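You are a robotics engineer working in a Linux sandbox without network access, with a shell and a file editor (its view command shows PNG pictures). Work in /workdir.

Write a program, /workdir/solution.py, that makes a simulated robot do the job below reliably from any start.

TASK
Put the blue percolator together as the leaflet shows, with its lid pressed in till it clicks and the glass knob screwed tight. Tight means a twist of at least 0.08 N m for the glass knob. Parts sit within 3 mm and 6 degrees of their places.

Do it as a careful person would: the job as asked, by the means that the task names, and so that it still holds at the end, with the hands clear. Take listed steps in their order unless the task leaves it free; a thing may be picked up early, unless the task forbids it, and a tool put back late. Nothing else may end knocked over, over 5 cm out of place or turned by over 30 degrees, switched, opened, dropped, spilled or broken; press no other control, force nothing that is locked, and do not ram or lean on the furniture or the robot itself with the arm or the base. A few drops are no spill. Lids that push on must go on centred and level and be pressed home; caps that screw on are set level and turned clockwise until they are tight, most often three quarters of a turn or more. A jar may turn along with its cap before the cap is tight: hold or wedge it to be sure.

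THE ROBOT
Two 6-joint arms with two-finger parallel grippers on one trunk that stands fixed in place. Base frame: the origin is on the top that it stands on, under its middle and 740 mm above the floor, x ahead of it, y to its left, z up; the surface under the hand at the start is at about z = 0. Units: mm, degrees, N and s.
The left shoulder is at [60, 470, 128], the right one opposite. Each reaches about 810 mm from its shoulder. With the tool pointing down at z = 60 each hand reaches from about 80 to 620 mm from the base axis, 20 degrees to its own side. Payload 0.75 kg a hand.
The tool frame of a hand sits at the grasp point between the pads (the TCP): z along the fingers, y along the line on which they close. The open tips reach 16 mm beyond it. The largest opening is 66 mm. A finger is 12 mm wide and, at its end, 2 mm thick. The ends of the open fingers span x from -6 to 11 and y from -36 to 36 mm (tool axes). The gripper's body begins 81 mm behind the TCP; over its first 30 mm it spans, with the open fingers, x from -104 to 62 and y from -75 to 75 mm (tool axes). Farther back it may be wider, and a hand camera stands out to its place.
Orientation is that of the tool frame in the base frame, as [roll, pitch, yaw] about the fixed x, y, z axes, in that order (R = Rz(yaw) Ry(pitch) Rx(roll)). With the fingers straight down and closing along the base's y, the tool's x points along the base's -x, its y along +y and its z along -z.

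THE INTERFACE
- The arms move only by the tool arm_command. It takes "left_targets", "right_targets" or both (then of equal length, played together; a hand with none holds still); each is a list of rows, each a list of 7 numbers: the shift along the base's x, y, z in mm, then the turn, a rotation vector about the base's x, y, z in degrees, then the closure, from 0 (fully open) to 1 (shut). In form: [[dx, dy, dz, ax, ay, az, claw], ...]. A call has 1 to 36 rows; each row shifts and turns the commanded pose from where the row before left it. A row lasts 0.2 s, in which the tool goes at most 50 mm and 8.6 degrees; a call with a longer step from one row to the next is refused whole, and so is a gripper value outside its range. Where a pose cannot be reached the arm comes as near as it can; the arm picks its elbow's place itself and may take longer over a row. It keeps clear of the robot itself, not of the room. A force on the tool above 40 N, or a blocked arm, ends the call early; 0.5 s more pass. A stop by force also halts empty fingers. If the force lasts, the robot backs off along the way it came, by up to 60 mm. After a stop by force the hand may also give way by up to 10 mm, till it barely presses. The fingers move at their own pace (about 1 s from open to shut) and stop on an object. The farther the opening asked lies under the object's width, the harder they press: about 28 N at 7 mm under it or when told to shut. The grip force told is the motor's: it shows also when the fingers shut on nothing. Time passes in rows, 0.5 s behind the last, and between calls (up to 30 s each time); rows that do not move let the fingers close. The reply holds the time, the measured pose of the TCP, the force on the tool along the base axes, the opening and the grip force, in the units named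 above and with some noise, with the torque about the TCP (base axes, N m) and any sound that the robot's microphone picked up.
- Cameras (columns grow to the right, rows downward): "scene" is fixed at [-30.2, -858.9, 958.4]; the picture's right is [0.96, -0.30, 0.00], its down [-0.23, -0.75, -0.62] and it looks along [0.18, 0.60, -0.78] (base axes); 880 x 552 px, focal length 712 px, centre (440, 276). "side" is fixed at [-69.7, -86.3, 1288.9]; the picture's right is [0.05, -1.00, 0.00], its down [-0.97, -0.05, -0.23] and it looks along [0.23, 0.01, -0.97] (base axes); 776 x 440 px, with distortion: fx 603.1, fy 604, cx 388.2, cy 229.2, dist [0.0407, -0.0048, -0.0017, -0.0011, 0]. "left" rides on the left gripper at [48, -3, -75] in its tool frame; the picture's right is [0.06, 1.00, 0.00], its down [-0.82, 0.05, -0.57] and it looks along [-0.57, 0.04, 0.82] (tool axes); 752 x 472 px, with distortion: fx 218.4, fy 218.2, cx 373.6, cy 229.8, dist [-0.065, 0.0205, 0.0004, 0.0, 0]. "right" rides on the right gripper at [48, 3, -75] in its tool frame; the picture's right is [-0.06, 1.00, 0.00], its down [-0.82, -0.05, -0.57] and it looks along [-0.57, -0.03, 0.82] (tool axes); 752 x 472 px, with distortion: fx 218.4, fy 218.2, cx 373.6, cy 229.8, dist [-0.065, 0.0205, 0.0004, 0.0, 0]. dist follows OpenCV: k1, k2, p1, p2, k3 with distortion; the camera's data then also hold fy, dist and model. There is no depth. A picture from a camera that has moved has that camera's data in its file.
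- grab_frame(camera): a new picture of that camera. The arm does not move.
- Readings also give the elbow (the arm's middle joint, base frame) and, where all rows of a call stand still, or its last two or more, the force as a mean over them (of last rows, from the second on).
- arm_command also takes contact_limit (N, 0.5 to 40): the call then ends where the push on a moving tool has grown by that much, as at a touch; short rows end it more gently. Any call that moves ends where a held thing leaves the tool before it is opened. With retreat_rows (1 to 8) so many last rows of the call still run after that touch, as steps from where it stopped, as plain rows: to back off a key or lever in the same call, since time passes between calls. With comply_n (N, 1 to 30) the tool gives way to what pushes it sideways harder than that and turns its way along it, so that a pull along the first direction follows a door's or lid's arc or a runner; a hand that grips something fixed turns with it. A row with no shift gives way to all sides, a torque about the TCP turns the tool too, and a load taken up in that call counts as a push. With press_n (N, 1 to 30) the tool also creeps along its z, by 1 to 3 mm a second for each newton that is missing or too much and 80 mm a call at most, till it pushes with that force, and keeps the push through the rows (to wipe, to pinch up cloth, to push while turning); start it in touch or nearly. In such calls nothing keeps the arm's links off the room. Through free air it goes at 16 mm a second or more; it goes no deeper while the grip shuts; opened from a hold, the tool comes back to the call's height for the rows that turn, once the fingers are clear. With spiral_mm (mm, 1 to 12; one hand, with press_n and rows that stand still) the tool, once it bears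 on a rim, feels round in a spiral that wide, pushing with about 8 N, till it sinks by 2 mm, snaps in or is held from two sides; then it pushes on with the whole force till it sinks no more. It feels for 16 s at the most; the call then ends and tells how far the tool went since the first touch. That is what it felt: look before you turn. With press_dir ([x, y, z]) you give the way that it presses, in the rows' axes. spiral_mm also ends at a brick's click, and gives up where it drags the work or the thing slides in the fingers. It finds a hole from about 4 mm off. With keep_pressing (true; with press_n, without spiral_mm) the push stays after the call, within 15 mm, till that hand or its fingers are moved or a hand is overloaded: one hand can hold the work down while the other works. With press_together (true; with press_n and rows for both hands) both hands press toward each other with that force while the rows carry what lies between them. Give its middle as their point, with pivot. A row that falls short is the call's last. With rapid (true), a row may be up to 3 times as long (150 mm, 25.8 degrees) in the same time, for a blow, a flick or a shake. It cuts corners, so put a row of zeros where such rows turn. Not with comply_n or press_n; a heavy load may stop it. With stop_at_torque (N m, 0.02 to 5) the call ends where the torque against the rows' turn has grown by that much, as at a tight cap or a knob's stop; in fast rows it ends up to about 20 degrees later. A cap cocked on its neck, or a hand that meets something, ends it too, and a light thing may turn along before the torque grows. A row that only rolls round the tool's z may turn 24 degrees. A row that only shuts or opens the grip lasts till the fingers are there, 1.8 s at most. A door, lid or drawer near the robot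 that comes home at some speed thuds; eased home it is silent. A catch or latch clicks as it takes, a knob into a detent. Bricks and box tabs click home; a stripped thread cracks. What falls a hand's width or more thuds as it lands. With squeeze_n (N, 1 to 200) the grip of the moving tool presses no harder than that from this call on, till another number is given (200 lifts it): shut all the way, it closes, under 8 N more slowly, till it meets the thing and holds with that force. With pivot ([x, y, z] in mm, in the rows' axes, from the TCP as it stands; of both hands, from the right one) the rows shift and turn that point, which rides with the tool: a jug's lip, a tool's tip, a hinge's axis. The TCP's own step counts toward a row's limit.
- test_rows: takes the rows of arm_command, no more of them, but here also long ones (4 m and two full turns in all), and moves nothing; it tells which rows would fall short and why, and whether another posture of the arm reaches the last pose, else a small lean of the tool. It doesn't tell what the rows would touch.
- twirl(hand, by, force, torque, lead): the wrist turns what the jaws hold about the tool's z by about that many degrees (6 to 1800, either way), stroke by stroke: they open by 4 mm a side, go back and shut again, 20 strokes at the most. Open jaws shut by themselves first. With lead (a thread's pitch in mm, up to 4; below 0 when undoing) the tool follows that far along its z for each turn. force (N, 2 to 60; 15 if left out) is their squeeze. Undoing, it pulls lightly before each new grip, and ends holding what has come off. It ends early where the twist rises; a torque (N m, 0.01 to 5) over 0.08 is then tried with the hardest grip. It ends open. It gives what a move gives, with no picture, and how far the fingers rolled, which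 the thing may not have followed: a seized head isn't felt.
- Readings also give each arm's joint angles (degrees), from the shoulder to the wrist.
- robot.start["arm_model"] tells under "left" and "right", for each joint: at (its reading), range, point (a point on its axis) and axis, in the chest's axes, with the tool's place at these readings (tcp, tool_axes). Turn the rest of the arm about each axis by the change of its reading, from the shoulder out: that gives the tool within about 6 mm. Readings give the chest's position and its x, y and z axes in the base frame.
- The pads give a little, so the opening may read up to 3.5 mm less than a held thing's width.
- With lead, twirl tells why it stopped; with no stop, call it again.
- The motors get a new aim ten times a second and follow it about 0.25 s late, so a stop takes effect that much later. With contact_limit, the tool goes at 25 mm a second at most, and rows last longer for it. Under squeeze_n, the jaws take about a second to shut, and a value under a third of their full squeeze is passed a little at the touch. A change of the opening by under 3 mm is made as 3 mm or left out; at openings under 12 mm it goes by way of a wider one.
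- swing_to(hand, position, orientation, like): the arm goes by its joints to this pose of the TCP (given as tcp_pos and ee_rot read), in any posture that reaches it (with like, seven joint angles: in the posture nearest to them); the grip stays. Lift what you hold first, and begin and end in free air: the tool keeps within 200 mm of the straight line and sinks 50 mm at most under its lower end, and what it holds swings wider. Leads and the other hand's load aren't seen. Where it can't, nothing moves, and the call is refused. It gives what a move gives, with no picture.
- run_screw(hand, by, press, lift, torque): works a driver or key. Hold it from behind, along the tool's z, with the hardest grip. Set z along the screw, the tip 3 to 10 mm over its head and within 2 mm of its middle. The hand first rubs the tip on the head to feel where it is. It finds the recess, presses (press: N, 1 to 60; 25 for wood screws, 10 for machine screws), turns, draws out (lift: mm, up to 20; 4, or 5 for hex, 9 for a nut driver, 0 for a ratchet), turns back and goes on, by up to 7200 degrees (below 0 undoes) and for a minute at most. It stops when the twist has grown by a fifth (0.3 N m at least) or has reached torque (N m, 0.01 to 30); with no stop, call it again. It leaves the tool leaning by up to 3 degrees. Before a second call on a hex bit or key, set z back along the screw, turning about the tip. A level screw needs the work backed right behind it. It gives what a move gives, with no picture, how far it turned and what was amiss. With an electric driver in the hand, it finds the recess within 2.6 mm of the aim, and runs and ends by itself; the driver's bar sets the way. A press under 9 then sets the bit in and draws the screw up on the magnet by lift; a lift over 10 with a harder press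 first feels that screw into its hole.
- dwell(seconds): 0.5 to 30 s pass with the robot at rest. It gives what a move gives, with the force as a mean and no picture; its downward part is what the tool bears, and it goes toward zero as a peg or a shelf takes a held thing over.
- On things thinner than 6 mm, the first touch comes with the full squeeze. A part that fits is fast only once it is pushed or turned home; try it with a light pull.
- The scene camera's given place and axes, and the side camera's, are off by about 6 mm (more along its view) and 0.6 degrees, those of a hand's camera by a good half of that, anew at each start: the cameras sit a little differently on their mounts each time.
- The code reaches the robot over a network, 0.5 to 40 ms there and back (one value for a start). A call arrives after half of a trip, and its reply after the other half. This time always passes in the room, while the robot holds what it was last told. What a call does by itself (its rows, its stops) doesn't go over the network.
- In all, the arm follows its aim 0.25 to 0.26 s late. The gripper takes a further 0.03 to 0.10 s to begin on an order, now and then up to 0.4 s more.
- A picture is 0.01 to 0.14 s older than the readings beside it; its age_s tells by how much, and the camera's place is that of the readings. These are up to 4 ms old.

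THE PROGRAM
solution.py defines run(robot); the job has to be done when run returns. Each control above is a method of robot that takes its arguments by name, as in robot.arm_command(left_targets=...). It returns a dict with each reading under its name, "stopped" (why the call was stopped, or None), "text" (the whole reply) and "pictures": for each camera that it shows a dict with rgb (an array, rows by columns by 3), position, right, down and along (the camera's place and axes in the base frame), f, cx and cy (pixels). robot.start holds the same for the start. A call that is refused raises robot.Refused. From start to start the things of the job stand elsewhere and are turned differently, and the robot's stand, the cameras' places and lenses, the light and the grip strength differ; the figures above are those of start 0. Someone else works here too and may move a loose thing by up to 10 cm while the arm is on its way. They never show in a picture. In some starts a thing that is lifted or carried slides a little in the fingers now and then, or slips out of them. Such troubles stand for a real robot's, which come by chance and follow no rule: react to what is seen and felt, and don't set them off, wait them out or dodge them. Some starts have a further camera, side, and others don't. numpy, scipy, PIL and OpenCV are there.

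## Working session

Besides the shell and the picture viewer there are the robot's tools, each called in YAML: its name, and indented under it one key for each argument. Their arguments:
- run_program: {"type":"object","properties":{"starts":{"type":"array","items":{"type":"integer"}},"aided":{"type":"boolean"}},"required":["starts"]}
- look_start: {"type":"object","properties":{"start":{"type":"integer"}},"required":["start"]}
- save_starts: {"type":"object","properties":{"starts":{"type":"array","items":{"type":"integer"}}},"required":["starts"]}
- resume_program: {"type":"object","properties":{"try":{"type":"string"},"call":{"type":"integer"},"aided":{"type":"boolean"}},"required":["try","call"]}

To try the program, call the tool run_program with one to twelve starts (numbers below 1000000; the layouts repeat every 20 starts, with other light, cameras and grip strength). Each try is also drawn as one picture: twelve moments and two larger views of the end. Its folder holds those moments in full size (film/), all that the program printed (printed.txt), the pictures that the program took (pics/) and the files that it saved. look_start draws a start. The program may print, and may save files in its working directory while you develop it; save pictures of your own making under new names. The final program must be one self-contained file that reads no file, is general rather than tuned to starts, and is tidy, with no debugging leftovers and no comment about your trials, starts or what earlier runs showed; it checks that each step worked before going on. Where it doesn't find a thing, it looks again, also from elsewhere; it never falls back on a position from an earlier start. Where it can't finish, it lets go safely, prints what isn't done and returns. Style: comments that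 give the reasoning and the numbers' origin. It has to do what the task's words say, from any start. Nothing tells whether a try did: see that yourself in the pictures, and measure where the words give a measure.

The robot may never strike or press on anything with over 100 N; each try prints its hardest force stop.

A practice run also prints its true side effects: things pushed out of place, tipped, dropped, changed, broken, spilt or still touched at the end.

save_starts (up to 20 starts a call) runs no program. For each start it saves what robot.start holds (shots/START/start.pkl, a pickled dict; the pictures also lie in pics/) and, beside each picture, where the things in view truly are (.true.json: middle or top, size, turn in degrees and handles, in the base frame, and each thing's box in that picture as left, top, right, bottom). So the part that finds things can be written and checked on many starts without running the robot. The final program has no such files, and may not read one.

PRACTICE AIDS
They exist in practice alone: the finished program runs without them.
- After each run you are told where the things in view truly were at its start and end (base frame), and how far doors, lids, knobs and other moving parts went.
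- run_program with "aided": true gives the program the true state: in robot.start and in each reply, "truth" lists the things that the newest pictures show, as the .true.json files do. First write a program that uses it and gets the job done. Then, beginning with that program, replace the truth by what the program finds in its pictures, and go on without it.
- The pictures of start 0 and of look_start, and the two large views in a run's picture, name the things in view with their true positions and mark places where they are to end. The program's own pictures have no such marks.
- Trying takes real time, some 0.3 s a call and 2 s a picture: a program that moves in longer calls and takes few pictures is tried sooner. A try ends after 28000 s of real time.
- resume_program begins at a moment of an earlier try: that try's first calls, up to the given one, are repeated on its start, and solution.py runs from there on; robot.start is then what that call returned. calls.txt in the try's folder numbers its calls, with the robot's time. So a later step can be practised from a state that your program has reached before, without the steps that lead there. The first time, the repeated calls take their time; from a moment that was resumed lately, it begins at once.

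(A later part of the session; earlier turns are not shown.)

```bash
cd /workdir && cat src/e_find.py
```

```text
# ---------------------------------------------------------------- finding the things

# Seen from above, each part is a disc that is less yellow than the wooden top. Its radius and
# height, and the range of the blue and the green tint that `tint` gives on it.
DISCS = {"pot": (44, 135, (0.4, 9), (-9, 9)), "lid": (44, 11, (0.4, 1.25), (-9, 9)),
         "knob": (12, 15, (0.06, 0.5), (0.03, 0.14)), "stem": (21, 6, (0.0, 0.5), (-9, 0.035)),
         "plate": (27, 8, (0.0, 0.5), (-9, 0.035)), "basket": (27, 44, (0.0, 0.5), (-9, 0.035))}
STANDING = np.array([1, 1, 0.05, 0.02, 0.02, 0.01])  # the doubt about a part that stands on the top


def plane(xs, ys, z):
    return np.stack(np.broadcast_arrays(xs, ys[:, None], z), -1)


def read_off(shot, image, points):
    """The image at these points (camera frame, rows by columns), nan where they don't show."""
    pixels = shot.pixels(points)
    return np.where(sample(shot.free, pixels, cv2.INTER_NEAREST) > 0, sample(image, pixels), np.nan)


def mean_of(values, axis=None):
    """The mean of what isn't nan; 0 if all is."""
    return np.nansum(values, axis) / np.maximum(np.isfinite(values).sum(axis), 1)


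def tint(world, shot):
    """Notes how much bluer than the wood each pixel is, and how much greener than a grey of that tint.

    Both are logarithms of ratios to red, which shading leaves as they are.
    """
    logs = np.log(cv2.GaussianBlur(shot.rgb.astype(np.float32), (0, 0), 1.0) + 6)
    blue, green = logs[..., 2] - logs[..., 0], logs[..., 1] - logs[..., 0]
    top = carried(world.seen_from(shot), plane(np.arange(-100, 500, 10.0), np.arange(-650, 480, 10.0), 0.0))
    # Things may cover half of the top in a picture, but all are bluer than the wood.
    blue, green = (t - np.nanpercentile(np.append(read_off(shot, t, top), t.mean()), 35) for t in (blue, green))
    shot.blue, shot.green = blue, green - 0.38 * blue


def right_colour(shot, name, T):
    """Whether a part at T (camera frame) has its colour, as far as it shows."""
    radius, height, *ranges = DISCS[name]
    points = carried(T, [[k * radius * way(a) + height * UP for a in range(0, 360, 20)] for k in (0.76, 0.92)])
    values = [read_off(shot, image, points) for image in (shot.blue, shot.green)]
    return np.isfinite(values[0]).sum() < 6 or all(low < np.nanmedian(v) < high
                                                   for v, (low, high) in zip(values, ranges))


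def blobs(world, shot, name):
    """The likeliest places of a part, going by the colour of its disc against the wood round it."""
    radius, height = DISCS[name][:2]
    T, cell = world.seen_from(shot), radius / 6
    eye = inverse(T)[:3, 3]
    if eye[2] < height + 30:
        return []
    # Out to 60 degrees from straight down; beyond that the discs are too flat to tell.
    span = np.arange(-1.7, 1.7, cell / (eye[2] - height)) * (eye[2] - height)
    grid = plane(eye[0] + span, eye[1] + span, height)
    enamel = name in ("pot", "lid")
    values = read_off(shot, shot.blue if enamel else np.minimum(shot.blue, 0.25), carried(T, grid))
    seen = np.isfinite(values).astype(np.float32)
    values = np.nan_to_num(values).astype(np.float32)

    def mean(outer, inner=-1.0):
        r = np.hypot(*np.mgrid[-7:8, -7:8])
        kernel = ((r > inner) & (r < outer)).astype(np.float32)
        share, total = (cv2.filter2D(image, -1, kernel / kernel.sum()) for image in (seen, values))
        return np.where(share > 0.6, total / np.maximum(share, 0.1), np.nan)
    patch = mean(1.5)
    ring = np.sort([np.roll(patch, np.round(10 * way(a)[:2]).astype(int), (0, 1))
                    for a in range(0, 360, 30)], axis=0)
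    # The fifth bluest of 12 patches: the part's own body may cover a few, a larger thing covers more.
    around = np.take_along_axis(ring, np.maximum(np.isfinite(ring).sum(0) * 2 // 3 - 1, 0)[None], 0)[0]
    score = np.nan_to_num(mean(5.1) - around)
    if name == "pot":  # with the basket in it, it is a blue ring round a grey middle
        score = np.fmax(score, mean(6.4, 4.3) - mean(3.5))
    peaks = (score == cv2.dilate(score, np.ones((11, 11)))) & (score > (0.3 if enamel else 0.04))
    peaks &= enamel | (around < 0.13)
    places = grid[peaks][np.argsort(-score[peaks])] * [1, 1, 0]
    places = places[Room(world, but=SHAPES).clearance(places + 3 * UP) > 0]
    return [p for p in places if right_colour(shot, name, T @ pose(p))][:6]


def hollowness(shot, name, T):
    """From -1 to 1: the plate's flat top is lit evenly all round, the basket's inside is not."""
    points = carried(T, [[r * way(a) + DISCS[name][1] * UP for a in range(0, 360, 15)] for r in range(15, 24, 2)])
    light = np.median(2 * np.log(read_off(shot, shot.image[..., 0].copy(), points)), axis=0)
    # The spread is about 0.08 on the plate and 0.29 in the basket.
    return np.clip((np.nanstd(light) - 0.15) / 0.06, -1, 1) if np.isfinite(light).sum() > 8 else 0.0


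def sightings(world, shot, name):
    """Fits of a part standing on the top, each with its `place` and a `merit` that is above 0 if it is likely."""
    T, found = world.seen_from(shot), []
    axes = np.kron(np.eye(2), T[:3, :3])
    spread = axes @ np.diag([4.0, 4.0, 6.0, 2.5, 2.5, 0.01]) ** 2 @ axes.T
    for place in blobs(world, shot, name):
        fit = Match(shot, SHAPES[name], T @ pose(place), np.zeros(6), spread, world.unhidden(shot, name))
        fit.place = (inverse(T) @ fit.pose)[:3, 3] * [1, 1, 0]
        # Clutter reaches a share of about 0.35, more for the knob's short outline.
        fit.merit = (fit.share - {"basket": 0.3, "knob": 0.4}.get(name, 0.36)) * fit.whole
        taken = any(norm(world.where(n)[:2, 3] - fit.place[:2]) < SHAPES[n].radius + 10
                    for n in world.anchor if n != name and not world.holder[n])
        if fit.merit > 0 and fit.whole > 0.55 and not taken and right_colour(shot, name, fit.pose):
            if {"basket": "plate", "plate": "basket"}.get(name) in set(SHAPES) - set(world.anchor):
                # From above, the outlines of these two are nearly alike.
                fit.merit *= hollowness(shot, name, fit.pose) * (1 if name == "basket" else -1)
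            found.append(fit)
    return found


def identify(world, shots, name):
    """Finds a part that stands anywhere on the top, and enters it in the filter. False if it isn't seen."""
    fits = [fit for shot in shots for fit in sightings(world, shot, name)]
    # Views agree within about 50 mm before the arms' errors are learnt.
    support = [fit.merit + sum(f.merit for f in fits if f.shot is not fit.shot and norm(f.place - fit.place) < 50)
               for fit in fits]
    likely = [(total + fit.merit, fit) for total, fit in zip(support, fits) if total > 0.05 and fit.merit > 0]
    if not likely:
        return False
    best = max(likely, key=lambda entry: entry[0])[1]
    world.put(name, pose(best.place), STANDING * [30, 30, 1, 1, 1, 1])
    world.accept(world.match(best.shot, name, best.pose))
    # The shots that showed the part by themselves come first: they leave the others less to search.
    merits = {id(f.shot): f.merit for f in fits if norm(f.place - best.place) < 50}
    for shot in sorted(shots, key=lambda s: -merits.get(id(s), 0)):
        if shot is not best.shot:
            confirm(world, shot, name)
    return True


def confirm(world, shot, name):
    """Learns from a shot if it shows the part where the filter allows it to be; returns the match if so."""
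    found = world.match(shot, name)
    if found.count < 22:
        return None
    # Clutter reaches a share of about 0.3; more the shorter the piece of outline and the wider the search.
    wide = 0.0 if world.holder[name] else np.clip(0.015 * (found.reach - 3), 0, 0.15)
    if found.share < 0.3 + wide + (0.03 if found.whole > 0.6 else 10 / found.count):
        return None
    # For six degrees of freedom, a surprise over 17 is rarer than 1 in 100: the part may have shifted.
    if found.surprise > 17 and not world.holder[name] and found.share > 0.5:
        world.doubt(world.together(name), [8, 8, 0, 0, 0, 0])
        found = world.match(shot, name, found.pose)
    if found.surprise > 30:
        return None
    if name in ("lid", "knob") and not world.holder[name] and not world.on[name]:
        if not right_colour(shot, name, found.pose):
            return None
    world.accept(found)
    return found


def find_leaflet(world, shots):
    """The leaflet's pose: its foot is a 420 mm line with bare wood before it and beyond its ends."""
    xs, ys = np.arange(-100, 900, 8.0), np.arange(-1000, 1000, 8.0)
    grid = plane(xs, ys, 0.0)
    paper = mean_of(np.array([np.clip(read_off(s, s.blue, carried(world.seen_from(s), grid)) / 0.08 - 1, 0, 1)
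                              for s in shots]), 0).astype(np.float32)
    best, offsets = (0.55, None), plane(*[np.arange(-280, 281, 8.0)] * 2, 0.0)
    for yaw in range(-135, -44, 3):
        along, behind = abs(offsets @ way(yaw)), offsets @ way(yaw + 90)
        inside = (along < 205) & (behind > 0) & (behind < 35)
        before, beyond = (along < 205) & (behind < 0) & (behind > -35), (abs(along - 245) < 25) & (abs(behind) < 15)
        kernel = inside / inside.sum() - before / before.sum() - 0.6 * beyond / beyond.sum()
        score = cv2.filter2D(paper, -1, kernel) * (abs(xs - 420) < 240)
        row, column = np.unravel_index(score.argmax(), score.shape)
        if score[row, column] > best[0]:
            best = (score[row, column], pose(grid[row, column] + 96 * way(yaw + 90), turn([0, 0, yaw])))
    return best[1]


def find_handle(world, shots):
    """The heading of the pot's handle: it and the spout opposite are darker than the wood beside them."""
    # Points (r, z) on the middle lines of the handle and, with r below 0, of the spout.
    line = np.array([(70, 115), (82, 114), (92, 103), (92, 88), (92, 72), (92, 56), (84, 38), (70, 36),
                     (-68, 57), (-74, 72), (-76, 88), (-77, 104), (-84, 117), (-91, 127)], float)
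    headings = np.arange(0, 360, 3)
    points = np.array([line[:, :1] * way(h) + line[:, 1:] * UP for h in headings])
    darkness = []
    for shot in shots:
        T = world.seen_from(shot, "pot")
        eye, flat = inverse(T)[:3, 3], points.reshape(-1, 3)
        covered = SHAPES["pot"].hides(flat, eye, 3) | SHAPES["pot"].hides(flat, 2 * flat - eye, 3)
        red = np.log(read_off(shot, shot.image[..., 0].copy(), carried(T, points)))
        red[covered.reshape(red.shape)] = np.nan
        darkness.append(np.clip(np.minimum(np.roll(red, 4, 0), np.roll(red, -4, 0)) - red, 0, 0.3))
    return float(headings[np.nansum(darkness, axis=(0, 2)).argmax()])
```

```bash
cd /workdir && cat src/f_job.py
```

```text
# ---------------------------------------------------------------- the job

def high_views(**stops):
    """Poses 320 mm up, from their bearing and distance from the shoulder and their heading off the bearing."""
    return [(side, from_polar(side, np.r_[bearing, distance, 320, off, 0, 0, 0]))
            for side in stops for bearing, distance, off in stops[side]]


# The first views show nearly all that the arms reach twice; the others look from elsewhere.
FIRST_VIEWS = high_views(
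    left=[(-30, 230, -40), (-30, 370, 40), (-75, 420, -40), (-60, 230, -40), (-90, 230, 40)],
    right=[(-45, 230, -40), (-15, 230, -40), (30, 230, 0), (30, 230, 40), (45, 370, 40), (90, 230, 40)])
MORE_VIEWS = high_views(
    left=[(-15, 370, -40), (-45, 400, 0), (-75, 230, -40), (-105, 330, 0)],
    right=[(-60, 300, -40), (15, 230, -40), (15, 360, 0), (45, 230, 40), (90, 380, 0)])

# Doubts about a part in the tool frame: just after a grasp, from one look to the next, after a slide.
GRASPED = np.array([1.2, 0.5, 1.2, 1.5, 2.0, 0.1])
CREEP = np.array([0.4, 0.05, 0.4, 0.3, 0.8, 0.0])
SLID = np.array([3.0, 0.3, 4.0, 2.0, 7.0, 0.0])
SEATED = np.array([0.8, 0.8, 1.0, 0.7, 0.7, 0.1])  # the play of a part in its seat

PITCH = 4.0  # the knob's travel in a turn
PRESS = 6.0  # N on the knob: it keeps the pot from turning along, and is half of what slides the fingers
TIGHT = 0.15  # N m over the free-running torque: the 0.08 asked for, and twice the reading's noise


class Job:
    def __init__(self, robot):
        self.world = World()
        self.arms = {side: Arm(robot, side, self.world) for side in SHOULDER}
        self.placed = {}  # the parts that are in or on the pot, with their heights
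        self.done = []  # those of them that need nothing more
        self.turns = []  # the angle and the torque of each step by which the knob was turned
        self.doubts = []  # what a check left open
        self.lost_at = {}  # where parts were before they went missing

    # ------------------------------------------------------------ going about and looking

    def held(self, arm):
        return next((name for name, side in self.world.holder.items() if side == arm.side), None)

    def body(self, arm):
        """Points on a hand, and points on what it holds, tool frame."""
        name = self.held(arm)
        return hand_points(arm.gap), part_points(name, self.world.where(name)) if name else np.zeros((0, 3))

    def make_way(self, arm):
        for other in self.arms.values():
            if other is not arm:
                self.park(other)

    def travel(self, arm, goal):
        """Takes a hand to a pose near things. A long move may end 25 mm low, so it is aimed that much higher."""
        self.make_way(arm)
        self.go(arm, shifted(goal, z=25))
        arm.move([goal])

    def go(self, arm, goal):
        tools = route(arm.side, arm.tool, goal, Room(self.world), *self.body(arm))[1]
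        if tools is None:
            raise Setback("no clear way for the %s hand" % arm.side)
        arm.follow(tools)

    def park(self, arm):
        if norm(gap_between(arm.tool, PARK[arm.side])) > 45:
            self.go(arm, PARK[arm.side])

    def look(self, arm, fingers=False):
        """Takes a picture and learns from it; the shot's `seen` names the parts that it confirmed."""
        world, shot, held = self.world, arm.shoot(), self.held(arm)
        if fingers and not held:  # they show where the camera sits on the hand
            found = world.match(shot, "tool")
            if found.share > 0.6:
                world.accept(found)
        world.mask_fingers(shot)
        tint(world, shot)
        shot.seen = set()
        if held:
            for doubt in (CREEP, SLID):
                world.doubt([held], doubt)
                if confirm(world, shot, held):
                    shot.seen.add(held)
                    break
        far = {name: norm(world.seen_from(shot, name)[:3, 3]) for name in world.anchor if not world.holder[name]}
        shot.seen |= {name for name in sorted(far, key=far.get) if far[name] < 550 and confirm(world, shot, name)}
        return shot

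    def sight(self, arm, name, fingers=False):
        """Looks at a part, and makes sure that it still is where it was."""
        world, shot = self.world, self.look(arm, fingers)
        lot = world.together(name)
        if shot.seen & set(lot):
            return
        world.doubt(lot, [6, 6, 0, 0, 0, 0])
        world.doubt([arm.side], ARM_ERRORS / 5)
        if [part for part in lot if confirm(world, shot, part)]:
            return
        self.lost_at[name] = world.where(name)[:3, 3]
        for part in lot:
            world.forget(part)
        self.recognise([shot], [name])
        raise Setback("the %s isn't where it was" % name)

    def recognise(self, shots, names):
        """Enters those of these parts that the shots show."""
        world = self.world
        for name in names:
            if name not in world.anchor and identify(world, shots, name) and name == "pot":
                world.handles = range(0, 360, 20)
                for inner in self.placed:
                    if inner in ("lid", "knob") or "lid" not in self.placed:
                        self.seat(inner)
        if "pot" in world.anchor and len(world.handles) > 2 and len(shots) > 3:
            handle = find_handle(world, shots)
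            world.handles = [handle, handle + 180]

    def view_from(self, side, tool):
        """A list with the shot from this pose; it is empty if what the hand holds is in the way of going there."""
        arm = self.arms[side]
        if Room(self.world).around([tool], np.vstack(self.body(arm)))[0] < 25:
            return []
        self.make_way(arm)
        self.go(arm, tool)
        return [self.look(arm, fingers=True)]

    def survey(self, views):
        """Looks over the whole top, and enters all that stands on it."""
        world = self.world
        shots = [shot for view in views for shot in self.view_from(*view)]
        loose = [name for name in DISCS if name not in self.placed and not world.holder.get(name)]
        for name in set(loose[1:]) - set().union(*(shot.seen for shot in shots)):
            if views is FIRST_VIEWS:
                world.forget(name)
        self.recognise(shots, [name for name in loose if name in ("pot", "lid")])
        if world.leaflet is None:
            world.leaflet = find_leaflet(world, shots)
        self.recognise(shots, loose)

    def seek(self, name, place):
        """Looks for a part from the views that best show where it last was, a free hand's first."""
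        def unfitness(view):
            side, tool = view
            return norm(carried(tool, [-90, 0, 0])[:2] - place[:2]) + 120 * bool(self.held(self.arms[side]))
        shots = []
        for view in sorted(FIRST_VIEWS + MORE_VIEWS, key=unfitness)[:5]:
            if name not in self.world.anchor:
                shots += self.view_from(*view)
                self.recognise(shots[-2:], [name])

    def find(self, name):
        """Makes sure that a part's place is known."""
        if name in self.lost_at:
            self.seek(name, self.lost_at.pop(name))
        for views in (FIRST_VIEWS, MORE_VIEWS, FIRST_VIEWS):
            if name not in self.world.anchor:
                self.survey(views)
        if name not in self.world.anchor:
            raise Failed("can't find the " + name)

    # ------------------------------------------------------------ taking and leaving a part

    def grasp(self, arm, name, hold, heading):
        """From just over a part, closes the fingers on it."""
        world, over = self.world, overlap(name, hold)

        def at(up):
            return tool_for(hold, world.where(name)[:3, 3] + up * UP, heading)
        arm.approach(at(over + 5), TIP, 0.8)
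        if not arm.lower(at(4), TIP, 6, 0.9) or not arm.lower(at(0.3), TIP, 2, 0.7):
            if -arm.miss(at(0), TIP)[2] > 2.5:
                raise Setback("the fingers met something above the %s" % name)
        self.look(arm)
        if norm(arm.miss(at(0), TIP)[:2]) > 4:
            raise Setback("the %s isn't between the fingers" % name)
        arm.grip(0)
        if abs(arm.gap - GRIPS[name].width) > 2.5:
            raise Setback("the fingers closed to %.0f mm, which isn't the %s" % (arm.gap, name))
        taken = inverse(arm.tool) @ world.where(name)
        taken[1, 3] = -taken[1, 2] * (SHAPES[name].height - over)  # the fingers draw it to their middle
        world.put(name, taken, GRASPED, holder=arm.side)

    def pick(self, arm, name, tilt):
        world, hold = self.world, hold_for(name, tilt)
        planned, over = world.where(name)[:3, 3], overlap(name, hold)
        heading = stance_on_top(Room(world, but=[name]), arm.side, name, hold, planned)[1]
        arm.grip(GRIPS[name].opening)
        self.travel(arm, tool_for(hold, planned + (over + HOVER) * UP, heading))
        self.sight(arm, name, fingers=True)
        arm.move([tool_for(hold, world.where(name)[:3, 3] + (over + up) * UP, heading) for up in (HOVER - 15, NEAR)])
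        self.sight(arm, name)
        self.grasp(arm, name, hold, heading)
        arm.rise(35)
        self.check_hold(arm, name)
        self.look(arm)

    def check_hold(self, arm, name):
        if arm.gap < GRIPS[name].width - 5:
            raise Setback("the %s has left the fingers" % name)

    def let_go(self, arm, name):
        """Opens the fingers and draws them up until they are over the part."""
        hold = self.world.where(name)
        arm.ease()
        self.world.put(name, arm.tool @ hold, [2, 2, 2, 1, 1, 0.1])
        arm.grip(GRIPS[name].opening if name != "stem" else 24)
        arm.rise(overlap(name, hold) + NEAR + 5)

    def put_down(self, arm, name, spot):
        """Stands the held part on the top, at this spot or else at the nearest free one."""
        world, room = self.world, Room(self.world)
        spots = sorted(free_spots(room, name), key=lambda s: norm(s - arm.tool[:3, 3]))
        for spot in ([] if spot is None else [spot]) + spots:
            heading = stance_on_top(room, arm.side, name, world.where(name), spot)[1]
            if heading is not None and room.clearance(spot + 3 * UP) > SHAPES[name].radius + 25:
                break
        else:
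            raise Failed("there is no room to put the %s down" % name)

        def at(up):
            return tool_for(world.where(name), spot + up * UP, heading)
        self.travel(arm, at(30))
        self.look(arm)
        self.check_hold(arm, name)
        foot = world.where(name)[:3, 3]
        arm.approach(at(12), foot, 2.0)
        arm.lower(at(-12), foot, 2.0, 2.0, force=3.5)
        self.let_go(arm, name)
        world.put(name, pose(world.where(name)[:3, 3] * [1, 1, 0]), STANDING * [3, 3, 1, 1, 1, 1])
        self.sight(arm, name)

    # ------------------------------------------------------------ putting a part in

    def seat(self, name, doubt=SEATED):
        """Enters a placed part as sitting on the pot's axis."""
        self.world.put(name, pose([*self.world.where("pot")[:2, 3], self.placed[name]]), doubt, on="pot")

    def height(self, arm, name):
        """How high the held part's foot is."""
        return (arm.tool @ self.world.where(name))[2, 3]

    def draw_out(self, arm, name, why):
        """Lifts the held part back over its mouth, for another try."""
        base, height = MOUTH[name]
        arm.rise(max(0.0, carried(self.world.where(base), height * UP)[2] - self.height(arm, name)) + 20)
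        self.world.doubt(self.world.together("pot"), [2, 2, 0, 0, 0, 0])
        raise Setback("the %s %s" % (name, why))

    def bring(self, arm, name, above, heading):
        """Carries the held part up beside the pot, and from there to a little aside from the pose above its mouth.

        The part hides what is right under it; ahead of the mouth or beside it, the camera looks past it.
        """
        room, ways = Room(self.world), []
        for off in range(-135, 181, 45):
            aside = shifted(above, *GRIPS[name].aside * way(heading + np.clip(off, -50, 50)))
            entry = shifted(above, *(SHAPES["pot"].radius + SHAPES[name].radius + 15) * way(heading + off))
            if in_reach(arm.side, aside) and in_reach(arm.side, entry):
                cost = route(arm.side, arm.tool, entry, room, *self.body(arm))[0]
                ways.append((cost + OVER_THINGS * norm(aside - entry), entry, aside))
        aside = shifted(above, *GRIPS[name].aside * way(heading))
        ways.append((route(arm.side, arm.tool, aside, room, *self.body(arm))[0], aside, aside))
        _, entry, aside = min(ways, key=lambda w: w[0])
        self.travel(arm, entry)
        arm.move([aside])

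    def fit(self, arm, name, heading):
        """Brings the held part over its mouth, lines it up by two looks, and lowers it until it bears."""
        world, grip, (base, height) = self.world, GRIPS[name], MOUTH[name]

        def over(up):
            return tool_for(world.where(name), carried(world.where(base), height * UP) + up * UP, heading)

        def seated(up):
            return tool_for(world.where(name), np.r_[world.where("pot")[:2, 3], grip.seat + up], heading)
        self.bring(arm, name, over(26), heading)
        self.check_hold(arm, name)
        self.sight(arm, "pot")
        arm.move([over(26), over(20)])
        arm.approach(over(10), world.where(name)[:3, 3], 1.5)
        self.look(arm)
        self.check_hold(arm, name)
        foot = world.where(name)[:3, 3]
        arm.approach(over(4), foot, 1.0 if name == "stem" else 0.5)
        sunk = True
        if name == "stem":  # it has 18 mm of room in the mouth, but a narrow well to find in the floor
            sunk = arm.lower(seated(24), foot, 15, 1.5)
            if sunk:
                self.look(arm)
                foot = world.where(name)[:3, 3]
                arm.approach(seated(12), foot, 0.6)
        elif name in ("basket", "plate"):
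            sunk = arm.lower(over(-7), foot, 2, 0.35) and arm.lower(seated(5), foot, 6, 0.8)
        if sunk:
            arm.lower(seated(-7), foot, 2, 0.5)
        if 2.5 < self.height(arm, name) - grip.seat < 9 and name != "knob":
            arm.jiggle()
            arm.lower(seated(-7), foot, 2, 1.0)
        above = self.height(arm, name) - grip.seat
        if above > (7 if name == "stem" else 3.5):  # pictures tell the thin stem's height poorly
            self.draw_out(arm, name, "stuck %.0f mm above its seat" % above)
        if name == "lid":
            self.press_home(arm, seated(-20), foot)
        self.placed[name] = grip.seat
        if name != "knob":
            self.leave(arm, name, heading)

    def leave(self, arm, name, heading):
        """Lets go of a seated part, and looks whether it is within 3 mm and 6 degrees, less a margin."""
        world, hold = self.world, self.world.where(name)
        self.let_go(arm, name)
        if name in ("lid", "knob"):  # pressing and turning shift the light pot a little
            world.doubt(world.together("pot"), [2, 2, 0, 0, 0, 0])
        if name == "lid":
            for hidden in ("stem", "basket", "plate"):
                world.forget(hidden)
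        self.seat(name, 2.5 * SEATED)
        self.look(arm)
        off = inverse(world.where("pot")) @ world.where(name)
        if norm(off[:2, 3]) > 2.5 or lean_of(off) > 4.5:
            if name not in ("lid", "knob"):
                self.grasp(arm, name, hold, heading)
                del self.placed[name]
                self.draw_out(arm, name, "sat askew")
            self.doubts.append("the %s doesn't look right in its seat" % name)
        self.done.append(name)

    def press_home(self, arm, goal, foot):
        """Pushes the lid until it clicks; a push fit takes up to 25 N."""
        for _ in range(3):
            arm.lower(goal, foot, 1.5, 0.7, force=31, until=lambda: arm.clicked)
            if arm.clicked:
                return
            arm.ease()
        self.doubts.append("the lid's click wasn't heard")

    def screw(self):
        """One stroke on the knob, which sits on its thread: from a fresh grip as far round as the wrist goes."""
        world, hold = self.world, hold_for("knob", 0, TURNING_TIP)
        if sum(step for step, _ in self.turns) > 1100:  # three times what the thread takes
            raise Failed("the knob doesn't get tight")
        if not world.holder["knob"]:
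            stances = {side: stance_at_pot(world, side, "knob", hold) for side in self.arms}
            side = min(stances, key=lambda s: stances[s][0])
            arm, heading = self.arms[side], stances[side][1]
            if heading is None:
                raise Failed("no arm can turn the knob")
            over = overlap("knob", hold) + NEAR
            arm.grip(GRIPS["knob"].opening)
            self.travel(arm, tool_for(hold, world.where("knob")[:3, 3] + (over + 5) * UP, heading))
            self.sight(arm, "pot")
            self.grasp(arm, "knob", hold, heading)
            arm.lower(shifted(arm.tool, z=-10), TIP, 2, 1.0, force=PRESS)
        arm = self.arms[world.holder["knob"]]
        room, place = Room(world, but=SHAPES), (arm.tool @ world.where("knob"))[:3, 3]
        heading = last = heading_of(arm.tool[:3, 1]) - 90
        # The carrying grip leaves room for a quarter turn, which starts the thread.
        most = 360 if self.turns else 90
        while heading - last < most and clearance_at(room, arm.side, "knob", hold, place, last - 10, KNOB_STOPS) > 8:
            last -= 10
        tight = self.twist(arm, heading, last)
        self.placed["knob"] = self.height(arm, "knob")
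        if tight:
            return self.leave(arm, "knob", last)
        self.let_go(arm, "knob")
        world.doubt(world.together("pot"), [1.5, 1.5, 0, 0, 0, 0])
        self.seat("knob")

    def twist(self, arm, heading, last):
        """One stroke about the knob's own axis, pressing lightly; True once the knob is tight.

        The first steps, in which the thread runs free, show how much of the torque is the wrist's friction.
        """
        world, hold = self.world, self.world.where("knob")
        foot, place = hold[:3, 3], (arm.tool @ hold)[:3, 3]
        rise = 0.0
        while heading > last + 1:
            # From snug to 0.3 N m, where the pot begins to turn along, is only some 30 degrees.
            step = min(5.0 if rise > 0.045 else 15.0, heading - last)
            place[2] = self.height(arm, "knob")
            fix = arm.sideways(place - carried(arm.tool, foot), 0.9)
            fix[2] = -np.clip((arm.drag + PRESS - arm.force) / STIFFNESS / 2, -0.8, 1.5) - PITCH * step / 360
            parts = np.linspace(0, 1, int(step / 4) + 2)
            arc = [world.reading_for(arm.side, tool_for(hold, place, heading - k * step)) for k in parts]
            arm.send([nudged(arm.aim, gap_between(arc[0], T) + k * np.r_[fix, 0, 0, 0])
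                      for k, T in zip(parts[1:], arc[1:])])
            heading -= step
            self.turns.append((step, arm.torque))
            torques = np.array(self.turns)[:, 1]
            free = np.median(torques[:10])
            rise = arm.torque - free
            if rise > TIGHT:  # a single reading may be noise: it has to last
                arm.send([arm.aim] * 3)
                if rise + arm.torque - free > 2 * TIGHT:
                    return True
            # A torque that stays up for eight steps without growing is that of the pot turning along.
            if len(torques) > 12 and torques[-8:].min() > free + 0.06 and torques[-8:].mean() > free + 0.1:
                return True
        return False

    # ------------------------------------------------------------ the whole

    def recover(self):
        """After a setback: gives up what has left the fingers, and draws the hands up."""
        for arm in self.arms.values():
            name = self.held(arm)
            if name in self.placed:
                self.let_go(arm, name)
                self.seat(name)
            elif name and arm.gap < GRIPS[name].width - 5:
                self.world.forget(name)
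                self.lost_at[name] = arm.tool[:3, 3]
            if not self.held(arm) and arm.claw == 1:
                arm.grip(arm.gap + 10)
            if arm.tool[2, 3] < 200:
                arm.rise(min(70.0, 210 - arm.tool[2, 3]))

    def advance(self, name):
        """Takes a part one leg further: to a spot on the top, into its seat, or one stroke down its thread."""
        world, spot = self.world, None
        self.find("pot")
        if name in self.placed:
            return self.screw() if name == "knob" else self.done.append(name)
        self.find(name)
        if not world.holder[name]:
            side, tilt, spot = plan(world, name)
            self.pick(self.arms[side], name, tilt)
        arm = self.arms[world.holder[name]]
        heading = stance_at_pot(world, arm.side, name, world.where(name))[1]
        if spot is None and heading is not None:
            self.fit(arm, name, heading)
        else:
            self.put_down(arm, name, spot)

    def add(self, name):
        """Gets one part into its place, starting afresh from what is known after each setback."""
        setbacks, shaken = 0, False
        for arm in self.arms.values():
            arm.clicked = False
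        while name not in self.done:
            try:
                if shaken:
                    self.recover()
                shaken = False
                self.advance(name)
            except Setback as what:
                print("Setback: %s." % what)
                setbacks, shaken = setbacks + 1, True
                if setbacks > 8:
                    raise Failed("too many setbacks with the " + name) from what

    def finish(self, arm):
        """Puts down what the hand still holds, and takes it out of the way."""
        for _ in range(3):
            try:
                if name := self.held(arm):
                    self.recover()
                    if self.held(arm):
                        self.put_down(arm, name, None)
                return self.park(arm)
            except (Setback, Failed) as what:
                print("Setback: %s." % what)


def run(robot):
    job = Job(robot)
    try:
        for name in GRIPS:
            job.add(name)
    except (Failed, robot.Refused) as why:
        print("Stopped: %s." % why)
    for arm in job.arms.values():
        job.finish(arm)
    left = ["the %s isn't in place" % name for name in GRIPS if name not in job.done] + job.doubts
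    print("Not done: %s." % "; ".join(left) if left else "The percolator is put together.")
```

```bash
cd /workdir && cat dev/hooks.py && cat tmp/ed.py && cat dev/off.py && cat dev/sh.py && cat dev/c.py && cat dev/t1.py && ls exp dev runs | head -120
```

```text
# ======== development hooks (not part of the final program)
import pickle, time, os, copy, traceback
np.set_printoptions(precision=1,suppress=True,linewidth=200)
NAMES={'percolator pot':'pot','pump stem':'stem','percolator basket':'basket','spreader plate':'plate','percolator lid':'lid','glass knob':'knob','leaflet':'leaflet'}
LOG=[]
def log(*a): LOG.append('%4d '%SPY.n+' '.join(str(x) for x in a))
class Spy:
    def __init__(s,robot):
        global SPY; SPY=s
        s.r=robot; s.start=robot.start; s.Refused=robot.Refused; s.n=0; s.truth={}; s.calls=[]; s.shots=[]; s.states=[]; s.note(robot.start); s.t=0
        if not {'left','right'}<=set(robot.start.get('pictures',{})) or 'left_tcp_pos' not in robot.start:
            s.start=dict(robot.dwell(seconds=.5)); s.start['pictures']={}; s.n=3
            for c in ('left','right'): r=robot.grab_frame(camera=c); s.note(r); s.start['pictures'].update(r['pictures'])
    def note(s,r):
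        s.fresh=set()
        for t in r.get('truth') or []:
            if t['name'] in NAMES: s.truth[NAMES[t['name']]]=t; s.fresh.add(NAMES[t['name']])
    def __getattr__(s,name):
        f=getattr(s.r,name)
        def g(**kw):
            r=f(**kw); s.n+=1; s.note(r); s.t=r.get('t',s.t)
            s.calls.append((s.n,name,kw,{k:v for k,v in r.items() if k!='pictures'}))
            if name!='grab_frame':
                extra=[l for l in r['text'].split('\n') if not l.startswith(('t:','left_','right_','chest','left joints allow','right joints allow','stops so far'))]
                if r.get('stopped') or extra: log('   !!',r.get('stopped'),' | '.join(extra)[:300])
            return r
        return g
def dev_draw(shot,ms,tag,n):
    im=((shot.rgb/255)**.75*255).astype(np.uint8); z=2
    out=cv2.resize(im[:430,126:626],None,fx=z,fy=z,interpolation=cv2.INTER_CUBIC)
    for name,m,ok in ms:
        if m.count:
            for q in m.project(m.shift)[0]: cv2.circle(out,tuple(np.round(((q-[126,0]+.5)*z-.5)*16).astype(int)),14,(255,0,0) if ok else (255,255,0),-1,cv2.LINE_AA,4)
    out=out[::-1,::-1].copy()
    t='%d %s '%(n,tag)+' '.join('%s %.2f'%(a,m.share) for a,m,ok in ms if m.count)
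    cv2.putText(out,t,(4,24),0,.8,(0,0,0),4); cv2.putText(out,t,(4,24),0,.8,(255,255,0),2)
    os.makedirs('dbg',exist_ok=True); cv2.imwrite('dbg/%04d.jpg'%n,out[...,::-1],[1,85])
def tr(n):
    t=SPY.truth.get(n); return '' if not t else '{%s %s t%s y%.0f z%s}'%(n,t['centre'][:2],t['tilt'],t['yaw'],t['foot_top_z'][0])
MS=[]; STACK=[]
_match,_accept=World.match,World.accept
def match_(self,shot,name,last=None):
    m=_match(self,shot,name,last); MS.append([name,m,False]); return m
def accept_(self,m):
    _accept(self,m)
    for e in MS:
        if e[1] is m: e[2]=True
World.match,World.accept=match_,accept_
_look=Job.look
def look_(self,arm,fingers=False):
    W=self.world; MS.clear(); before=copy.deepcopy((W.x,W.P,W.anchor,W.holder,W.leaflet,W.handles,W.on))
    s=_look(self,arm,fingers); h=self.held(arm); tag=STACK[-1] if STACK else ''
    log('  look',' '.join('%s%s %.2f/%d/s%.0f'%('' if ok else '~',n,m.share,m.count,m.surprise) for n,m,ok in MS if m.count and (n!='tool' or not ok)),
        ('| hand %s lean %s gap %.1f %s'%(W.where(h)[:3,3],np.degrees(W.where(h)[:2,2]),arm.gap,tr(h))) if h else '')
    dev_draw(s,list(MS),tag,SPY.n); SPY.shots.append((SPY.n,tag,arm.side,s.mount,s.gap,before,copy.deepcopy(SPY.truth)))
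    return s
Job.look=look_
def traced(cls,name,after=None,save=False):
    f=getattr(cls,name)
    def g(self,*a,**k):
        if cls is Job and name!='find': log(name,*[x.side if isinstance(x,Arm) else x for x in a if not(isinstance(x,np.ndarray) and x.ndim>1)]); STACK.append(name)
        if save: SPY.states.append((SPY.n,name,dev_state(self)))
        n=SPY.n
        try: r=f(self,*a,**k)
        finally:
            if cls is Job and name!='find': STACK.pop()
        if after and SPY.n>n: after(self,r,SPY.n-n,*a)
        return r
    setattr(cls,name,g)
def dev_state(job):
    W=job.world
    return copy.deepcopy(dict(world=W.__dict__,job={k:v for k,v in job.__dict__.items() if k not in('world','arms')},arms={s:{k:v for k,v in a.__dict__.items() if k not in('robot','world')} for s,a in job.arms.items()}))
def dev_restore(job,run,n):
    st=[s for s in pickle.load(open('/workdir/runs/%s/calls.pkl'%run,'rb'))[2] if s[0]==n][0][2]
    job.world.__dict__.update(st['world']); job.__dict__.update(st['job'])
    for s,a in job.arms.items(): a.__dict__.update(st['arms'][s])
def found(job,r,k,name):
    W=job.world; log('found',' '.join('%s %s'%(n,(W.where(n)[:2,3]-SPY.truth[n]['centre'][:2]) if n in SPY.truth else W.where(n)[:2,3]) for n in W.anchor if not W.holder[n]),'handle',list(W.handles)[:1],'leaflet',None if W.leaflet is None else W.leaflet[:2,3],tr('pot'))
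traced(Job,'find',found)
for n_ in ('pick','fit','put_down','screw','recover','press_home','add','seek'): traced(Job,n_,save=True)
traced(Job,'leave',lambda j,r,k,arm,n,h:log('  seat',j.world.where(n)[:3,3]-j.world.where('pot')[:3,3],'lean %.1f'%lean_of(j.world.where(n)),tr(n),tr('pot')))
traced(Arm,'approach',lambda a,r,k,goal,pt,w:log('  approach',k,'calls',a.miss(goal,pt),'drag %.1f'%a.drag))
traced(Arm,'lower',lambda a,r,k,goal,pt,*x:log('  lower',r,k,'calls',a.miss(goal,pt),'F %.1f drag %.1f'%(a.force,a.drag)))
_twist=Job.twist
def twist_(self,arm,*a):
    k=len(SPY.calls); r=_twist(self,arm,*a); C=[c[3] for c in SPY.calls[k:] if c[1]=='arm_command']
    log('  twist',r,'\n        tq',' '.join('%d'%round(100*c[arm.side+'_wrist_torque'][2]) for c in C),'\n        Fz',' '.join('%.0f'%c[arm.side+'_ft_force'][2] for c in C),'\n        z ',' '.join('%.1f'%c[arm.side+'_tcp_pos'][2] for c in C),'gap',arm.gap)
    if SPY.truth: SPY.grab_frame(camera=arm.side); log('   ',tr('knob'),tr('lid'),tr('pot'))
    return r
Job.twist=twist_
_print=print
def print(*a): log('PRINT',*a); _print(SPY.n,*a)
_run=run
def run(robot):
    spy=Spy(robot); t0=time.time()
    try: _run(spy)
    except Exception: log(traceback.format_exc()); _print(traceback.format_exc()[-600:])
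    finally:
        _print('calls',spy.n,'t',spy.t,'real %.0f'%(time.time()-t0))
        pickle.dump((spy.calls,spy.shots,spy.states),open('calls.pkl','wb')); open('log.txt','w').write('\n'.join(LOG)+'\n')
def sub(path,*pairs):
    s=open(path).read()
    for a,b in zip(pairs[::2],pairs[1::2]):
        if isinstance(a,tuple):
            i=s.index(a[0]); j=s.index(a[1],i) if a[1] else len(s); s=s[:i]+b+s[j:]
        else:
            assert s.count(a)==1,(s.count(a),a); s=s.replace(a,b)
    open(path,'w').write(s)
# offline helpers
import sys,glob,pickle,time,os
os.environ.setdefault('OMP_NUM_THREADS','1'); os.environ.setdefault('OPENBLAS_NUM_THREADS','1')
sys.path.insert(0,'/workdir/exp')
exec(compile(''.join(open(f).read() for f in sorted(glob.glob('/workdir/src/*.py'))),'all_src','exec'))
from sheet import sheet
np.set_printoptions(precision=2,suppress=True,linewidth=200)
NAMES={'percolator pot':'pot','pump stem':'stem','percolator basket':'basket','spreader plate':'plate','percolator lid':'lid','glass knob':'knob','leaflet':'leaflet'}
def load(run):
    L=pickle.load(open(f'/workdir/runs/{run}/log.pkl','rb')); M={}
    for sd in ('left','right'):
        A=[inverse(read_pose(l['state'],sd))@camera_pose(l['pictures'][sd]) for l in L if sd in l['pictures']]
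        if A: A=np.mean(A,0); M[sd]=pose(A[:3,3],nearest_rotation(A[:3,:3]))
    S=[]
    for l in L:
        c=list(l['pictures'])[0]
        s=Shot(l['pictures'][c],c,M[c],l['state'][c+'_finger_gap']) if c in M else None; S.append(s)
    T={NAMES[t['name']]:t for l in L for t in l.get('truth',[])}
    import json
    for f in glob.glob('/workdir/shots/%d/pics/*.true.json'%(int(run.split('start')[1])%20)):
        for t in json.load(open(f))['things']: T.setdefault(NAMES[t['name']],t)
    return S,T
def draw(shot,ms,crop=None,zoom=3,gam=.7,mask=False):
    im=((shot.rgb/255)**gam*255).astype(np.uint8)
    if mask: im[shot.free==0]=im[shot.free==0]//2+np.array([0,60,0],np.uint8)
    P=[m.project(m.shift)[0] for m in ms]
    if crop is None and sum(map(len,P)):
        A=np.vstack(P); c=(A.min(0)+A.max(0))/2; h=max(np.ptp(A,axis=0).max()/2+8,24); crop=(c[0]-h,c[1]-h,2*h,2*h); zoom=200/h
    if crop is None: crop=(176,0,400,400); zoom=1
    x0,y0,w,h=crop
    out=cv2.warpAffine(im,np.array([[zoom,0,-x0*zoom],[0,zoom,-y0*zoom]],float),(int(round(w*zoom)),int(round(h*zoom))),flags=cv2.INTER_CUBIC)
    for p in P:
        for q in p: cv2.circle(out,tuple(np.round((q-[x0,y0])*zoom*16).astype(int)),16,(255,0,0),-1,cv2.LINE_AA,4)
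    return out
def label(im,t):
    cv2.putText(im,t,(4,16),0,.5,(0,0,0),3); cv2.putText(im,t,(4,16),0,.5,(255,255,0),1); return im
import json
def picture(run,n,cam):
    f=f'/workdir/runs/{run}/pics/%03d_{cam}'%n; p=json.load(open(f+'.json')); p['rgb']=cv2.imread(f+'.png')[...,::-1]; return p
def load2(run,want=lambda n,tag:True):
    out=[]; calls,shots=pickle.load(open(f'/workdir/runs/{run}/calls.pkl','rb'))[:2]
    files=sorted(k for k in (int(os.path.basename(f).split('_')[0]) for f in glob.glob(f'/workdir/runs/{run}/pics/*.png')) if k)
    grabs=[c[0] for c in calls if c[1]=='grab_frame']; file=dict(zip(grabs[::-1],files[::-1]))
    for n,tag,side,mount,gap,before,truth in shots:
        if not want(n,tag): continue
        k=max(c[0] for c in calls if c[1]=='grab_frame' and c[0]<=n and c[2]['camera']==side)
        s=Shot(picture(run,file[k],side),side,mount,gap); W=World(); W.x,W.P,W.anchor,W.holder,W.leaflet=before[:5]; W.on=before[6] if len(before)>6 else {n:'pot' if not W.holder[n] and W.where(n)[2,3]>2 else None for n in W.anchor}; W.mask_fingers(s)
        s.n,s.tag,s.W,s.truth,s.run=n,tag,W,truth,run; out.append(s)
    return out
import sys,glob,cv2
sys.path.insert(0,'/workdir/exp'); from sheet import sheet
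run=sorted(glob.glob('/workdir/runs/'+sys.argv[1]+'*'))[-1]; F=sorted(glob.glob(run+'/dbg/*.jpg'))
sel=sys.argv[2:]
if sel and '-' in sel[0]: a,b=map(int,sel[0].split('-')); F=[f for f in F if a<=int(f[-8:-4])<=b]
elif sel: F=[f for f in F if str(int(f[-8:-4])) in sel]
cols=1 if len(F)==1 else 2 if len(F)<=4 else 3 if len(F)<=9 else 4
sheet([cv2.imread(f)[...,::-1] for f in F],cols,'/workdir/tmp/a.png',scale=min(1,1.5/cols)); print(len(F))
# print calls a..b of a run: rows' sum, reading change, force
import sys,glob,pickle,numpy as np
np.set_printoptions(precision=1,suppress=True,linewidth=220)
run=sorted(glob.glob('/workdir/runs/'+sys.argv[1]+'*'))[-1]; C=pickle.load(open(run+'/calls.pkl','rb'))[0]; a,b=int(sys.argv[2]),int(sys.argv[3])
for n,name,kw,r in C:
    if a<=n<=b and name=='arm_command':
        s='left' if 'left_targets' in kw else 'right'; R=np.array(kw[s+'_targets'])
        print(n,s[0],len(R),R[:,:6].sum(0),'->',np.array(r[s+'_tcp_pos']),np.array(r[s+'_ee_rot']),'q',np.array(r[s+'_joint angles'])[[0,1,3,4,5,6]],'F',np.array(r[s+'_ft_force']),'g',r[s+'_finger_gap'],r['stopped'] or '')
exec(open('/workdir/dev/off.py').read())
def truth(k):
    T={}
    for f in glob.glob('/workdir/shots/%d/pics/*.true.json'%k):
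        for t in json.load(open(f))['things']: T.setdefault(NAMES[t['name']],t)
    return T
for k in map(int,sys.argv[1:]):
    T=truth(k); W=World(); t0=time.time()
    for n in SHAPES: W.put(n,pose([*T[n]['centre'][:2],0]),STANDING)
    W.leaflet=pose([*T['leaflet']['centre'][:2],0],turn([0,0,T['leaflet']['yaw']])); W.handles=[T['pot']['yaw'],T['pot']['yaw']+180]
    o=[]
    for n in GRIPS:
        t=n+':'
        for leg in range(4):
            try: side,tilt,spot=plan(W,n)
            except Failed: t+=' FAIL'; break
            h=hold_for(n,tilt); p=W.where(n)[:3,3]; c,hd=stance_on_top(Room(W,[n]),side,n,h,p)
            t+=' %s%+.0f h%.0f c%.0f'%(side[0],tilt,hd-heading_of(p-SHOULDER[side]),c)
            if spot is None: t+='>c%.0f'%stance_at_pot(W,side,n,h)[0]; break
            t+='>(%d,%d)'%tuple(spot[:2]); W.put(n,pose(spot),STANDING)
        W.put(n,shifted(W.where('pot'),z=GRIPS[n].seat),STANDING,on='pot'); o.append(t)
    print(k,'%.0fs'%(time.time()-t0),' | '.join(o))
dev:
c.py
cover.py
hooks.py
off.py
plot.py
sh.py
slide.py
t1.py
t10.py
t11.py
t12.py
t13.py
t14.py
t2.py
t3.py
t4.py
t5.py
t6.py
t7.py
t8.py
t9.py

exp:
ba.py
cal.py
cal2.py
cal3.py
e1.py
e2.py
e3.py
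e4.py
e5.py
e6.py
e7.py
e8.py
e9.py
fing.py
geo.py
kin.py
lf.py
lib0.py
mast.py
none.py
ov.py
sheet.py

runs:
002_start9
003_start8
004_start16
004_start2
004_start7
004_start8
005_start9
007_start0
007_start1
007_start2
007_start3
007_start4
007_start5
007_start6
007_start7
007_start8
007_start9
008_start8
009_start8
010_start8
011_start13
012_start13
013_start13
014_start13
015_start13
016_start0
016_start1
016_start2
016_start7
017_start1
017_start12
017_start17
017_start2
017_start3
017_start6
018_start2
019_start2
020_start2
020_start44
020_start45
020_start48
020_start49
020_start50
020_start51
020_start54
020_start55
020_start56
020_start58
020_start59
021_start55
```

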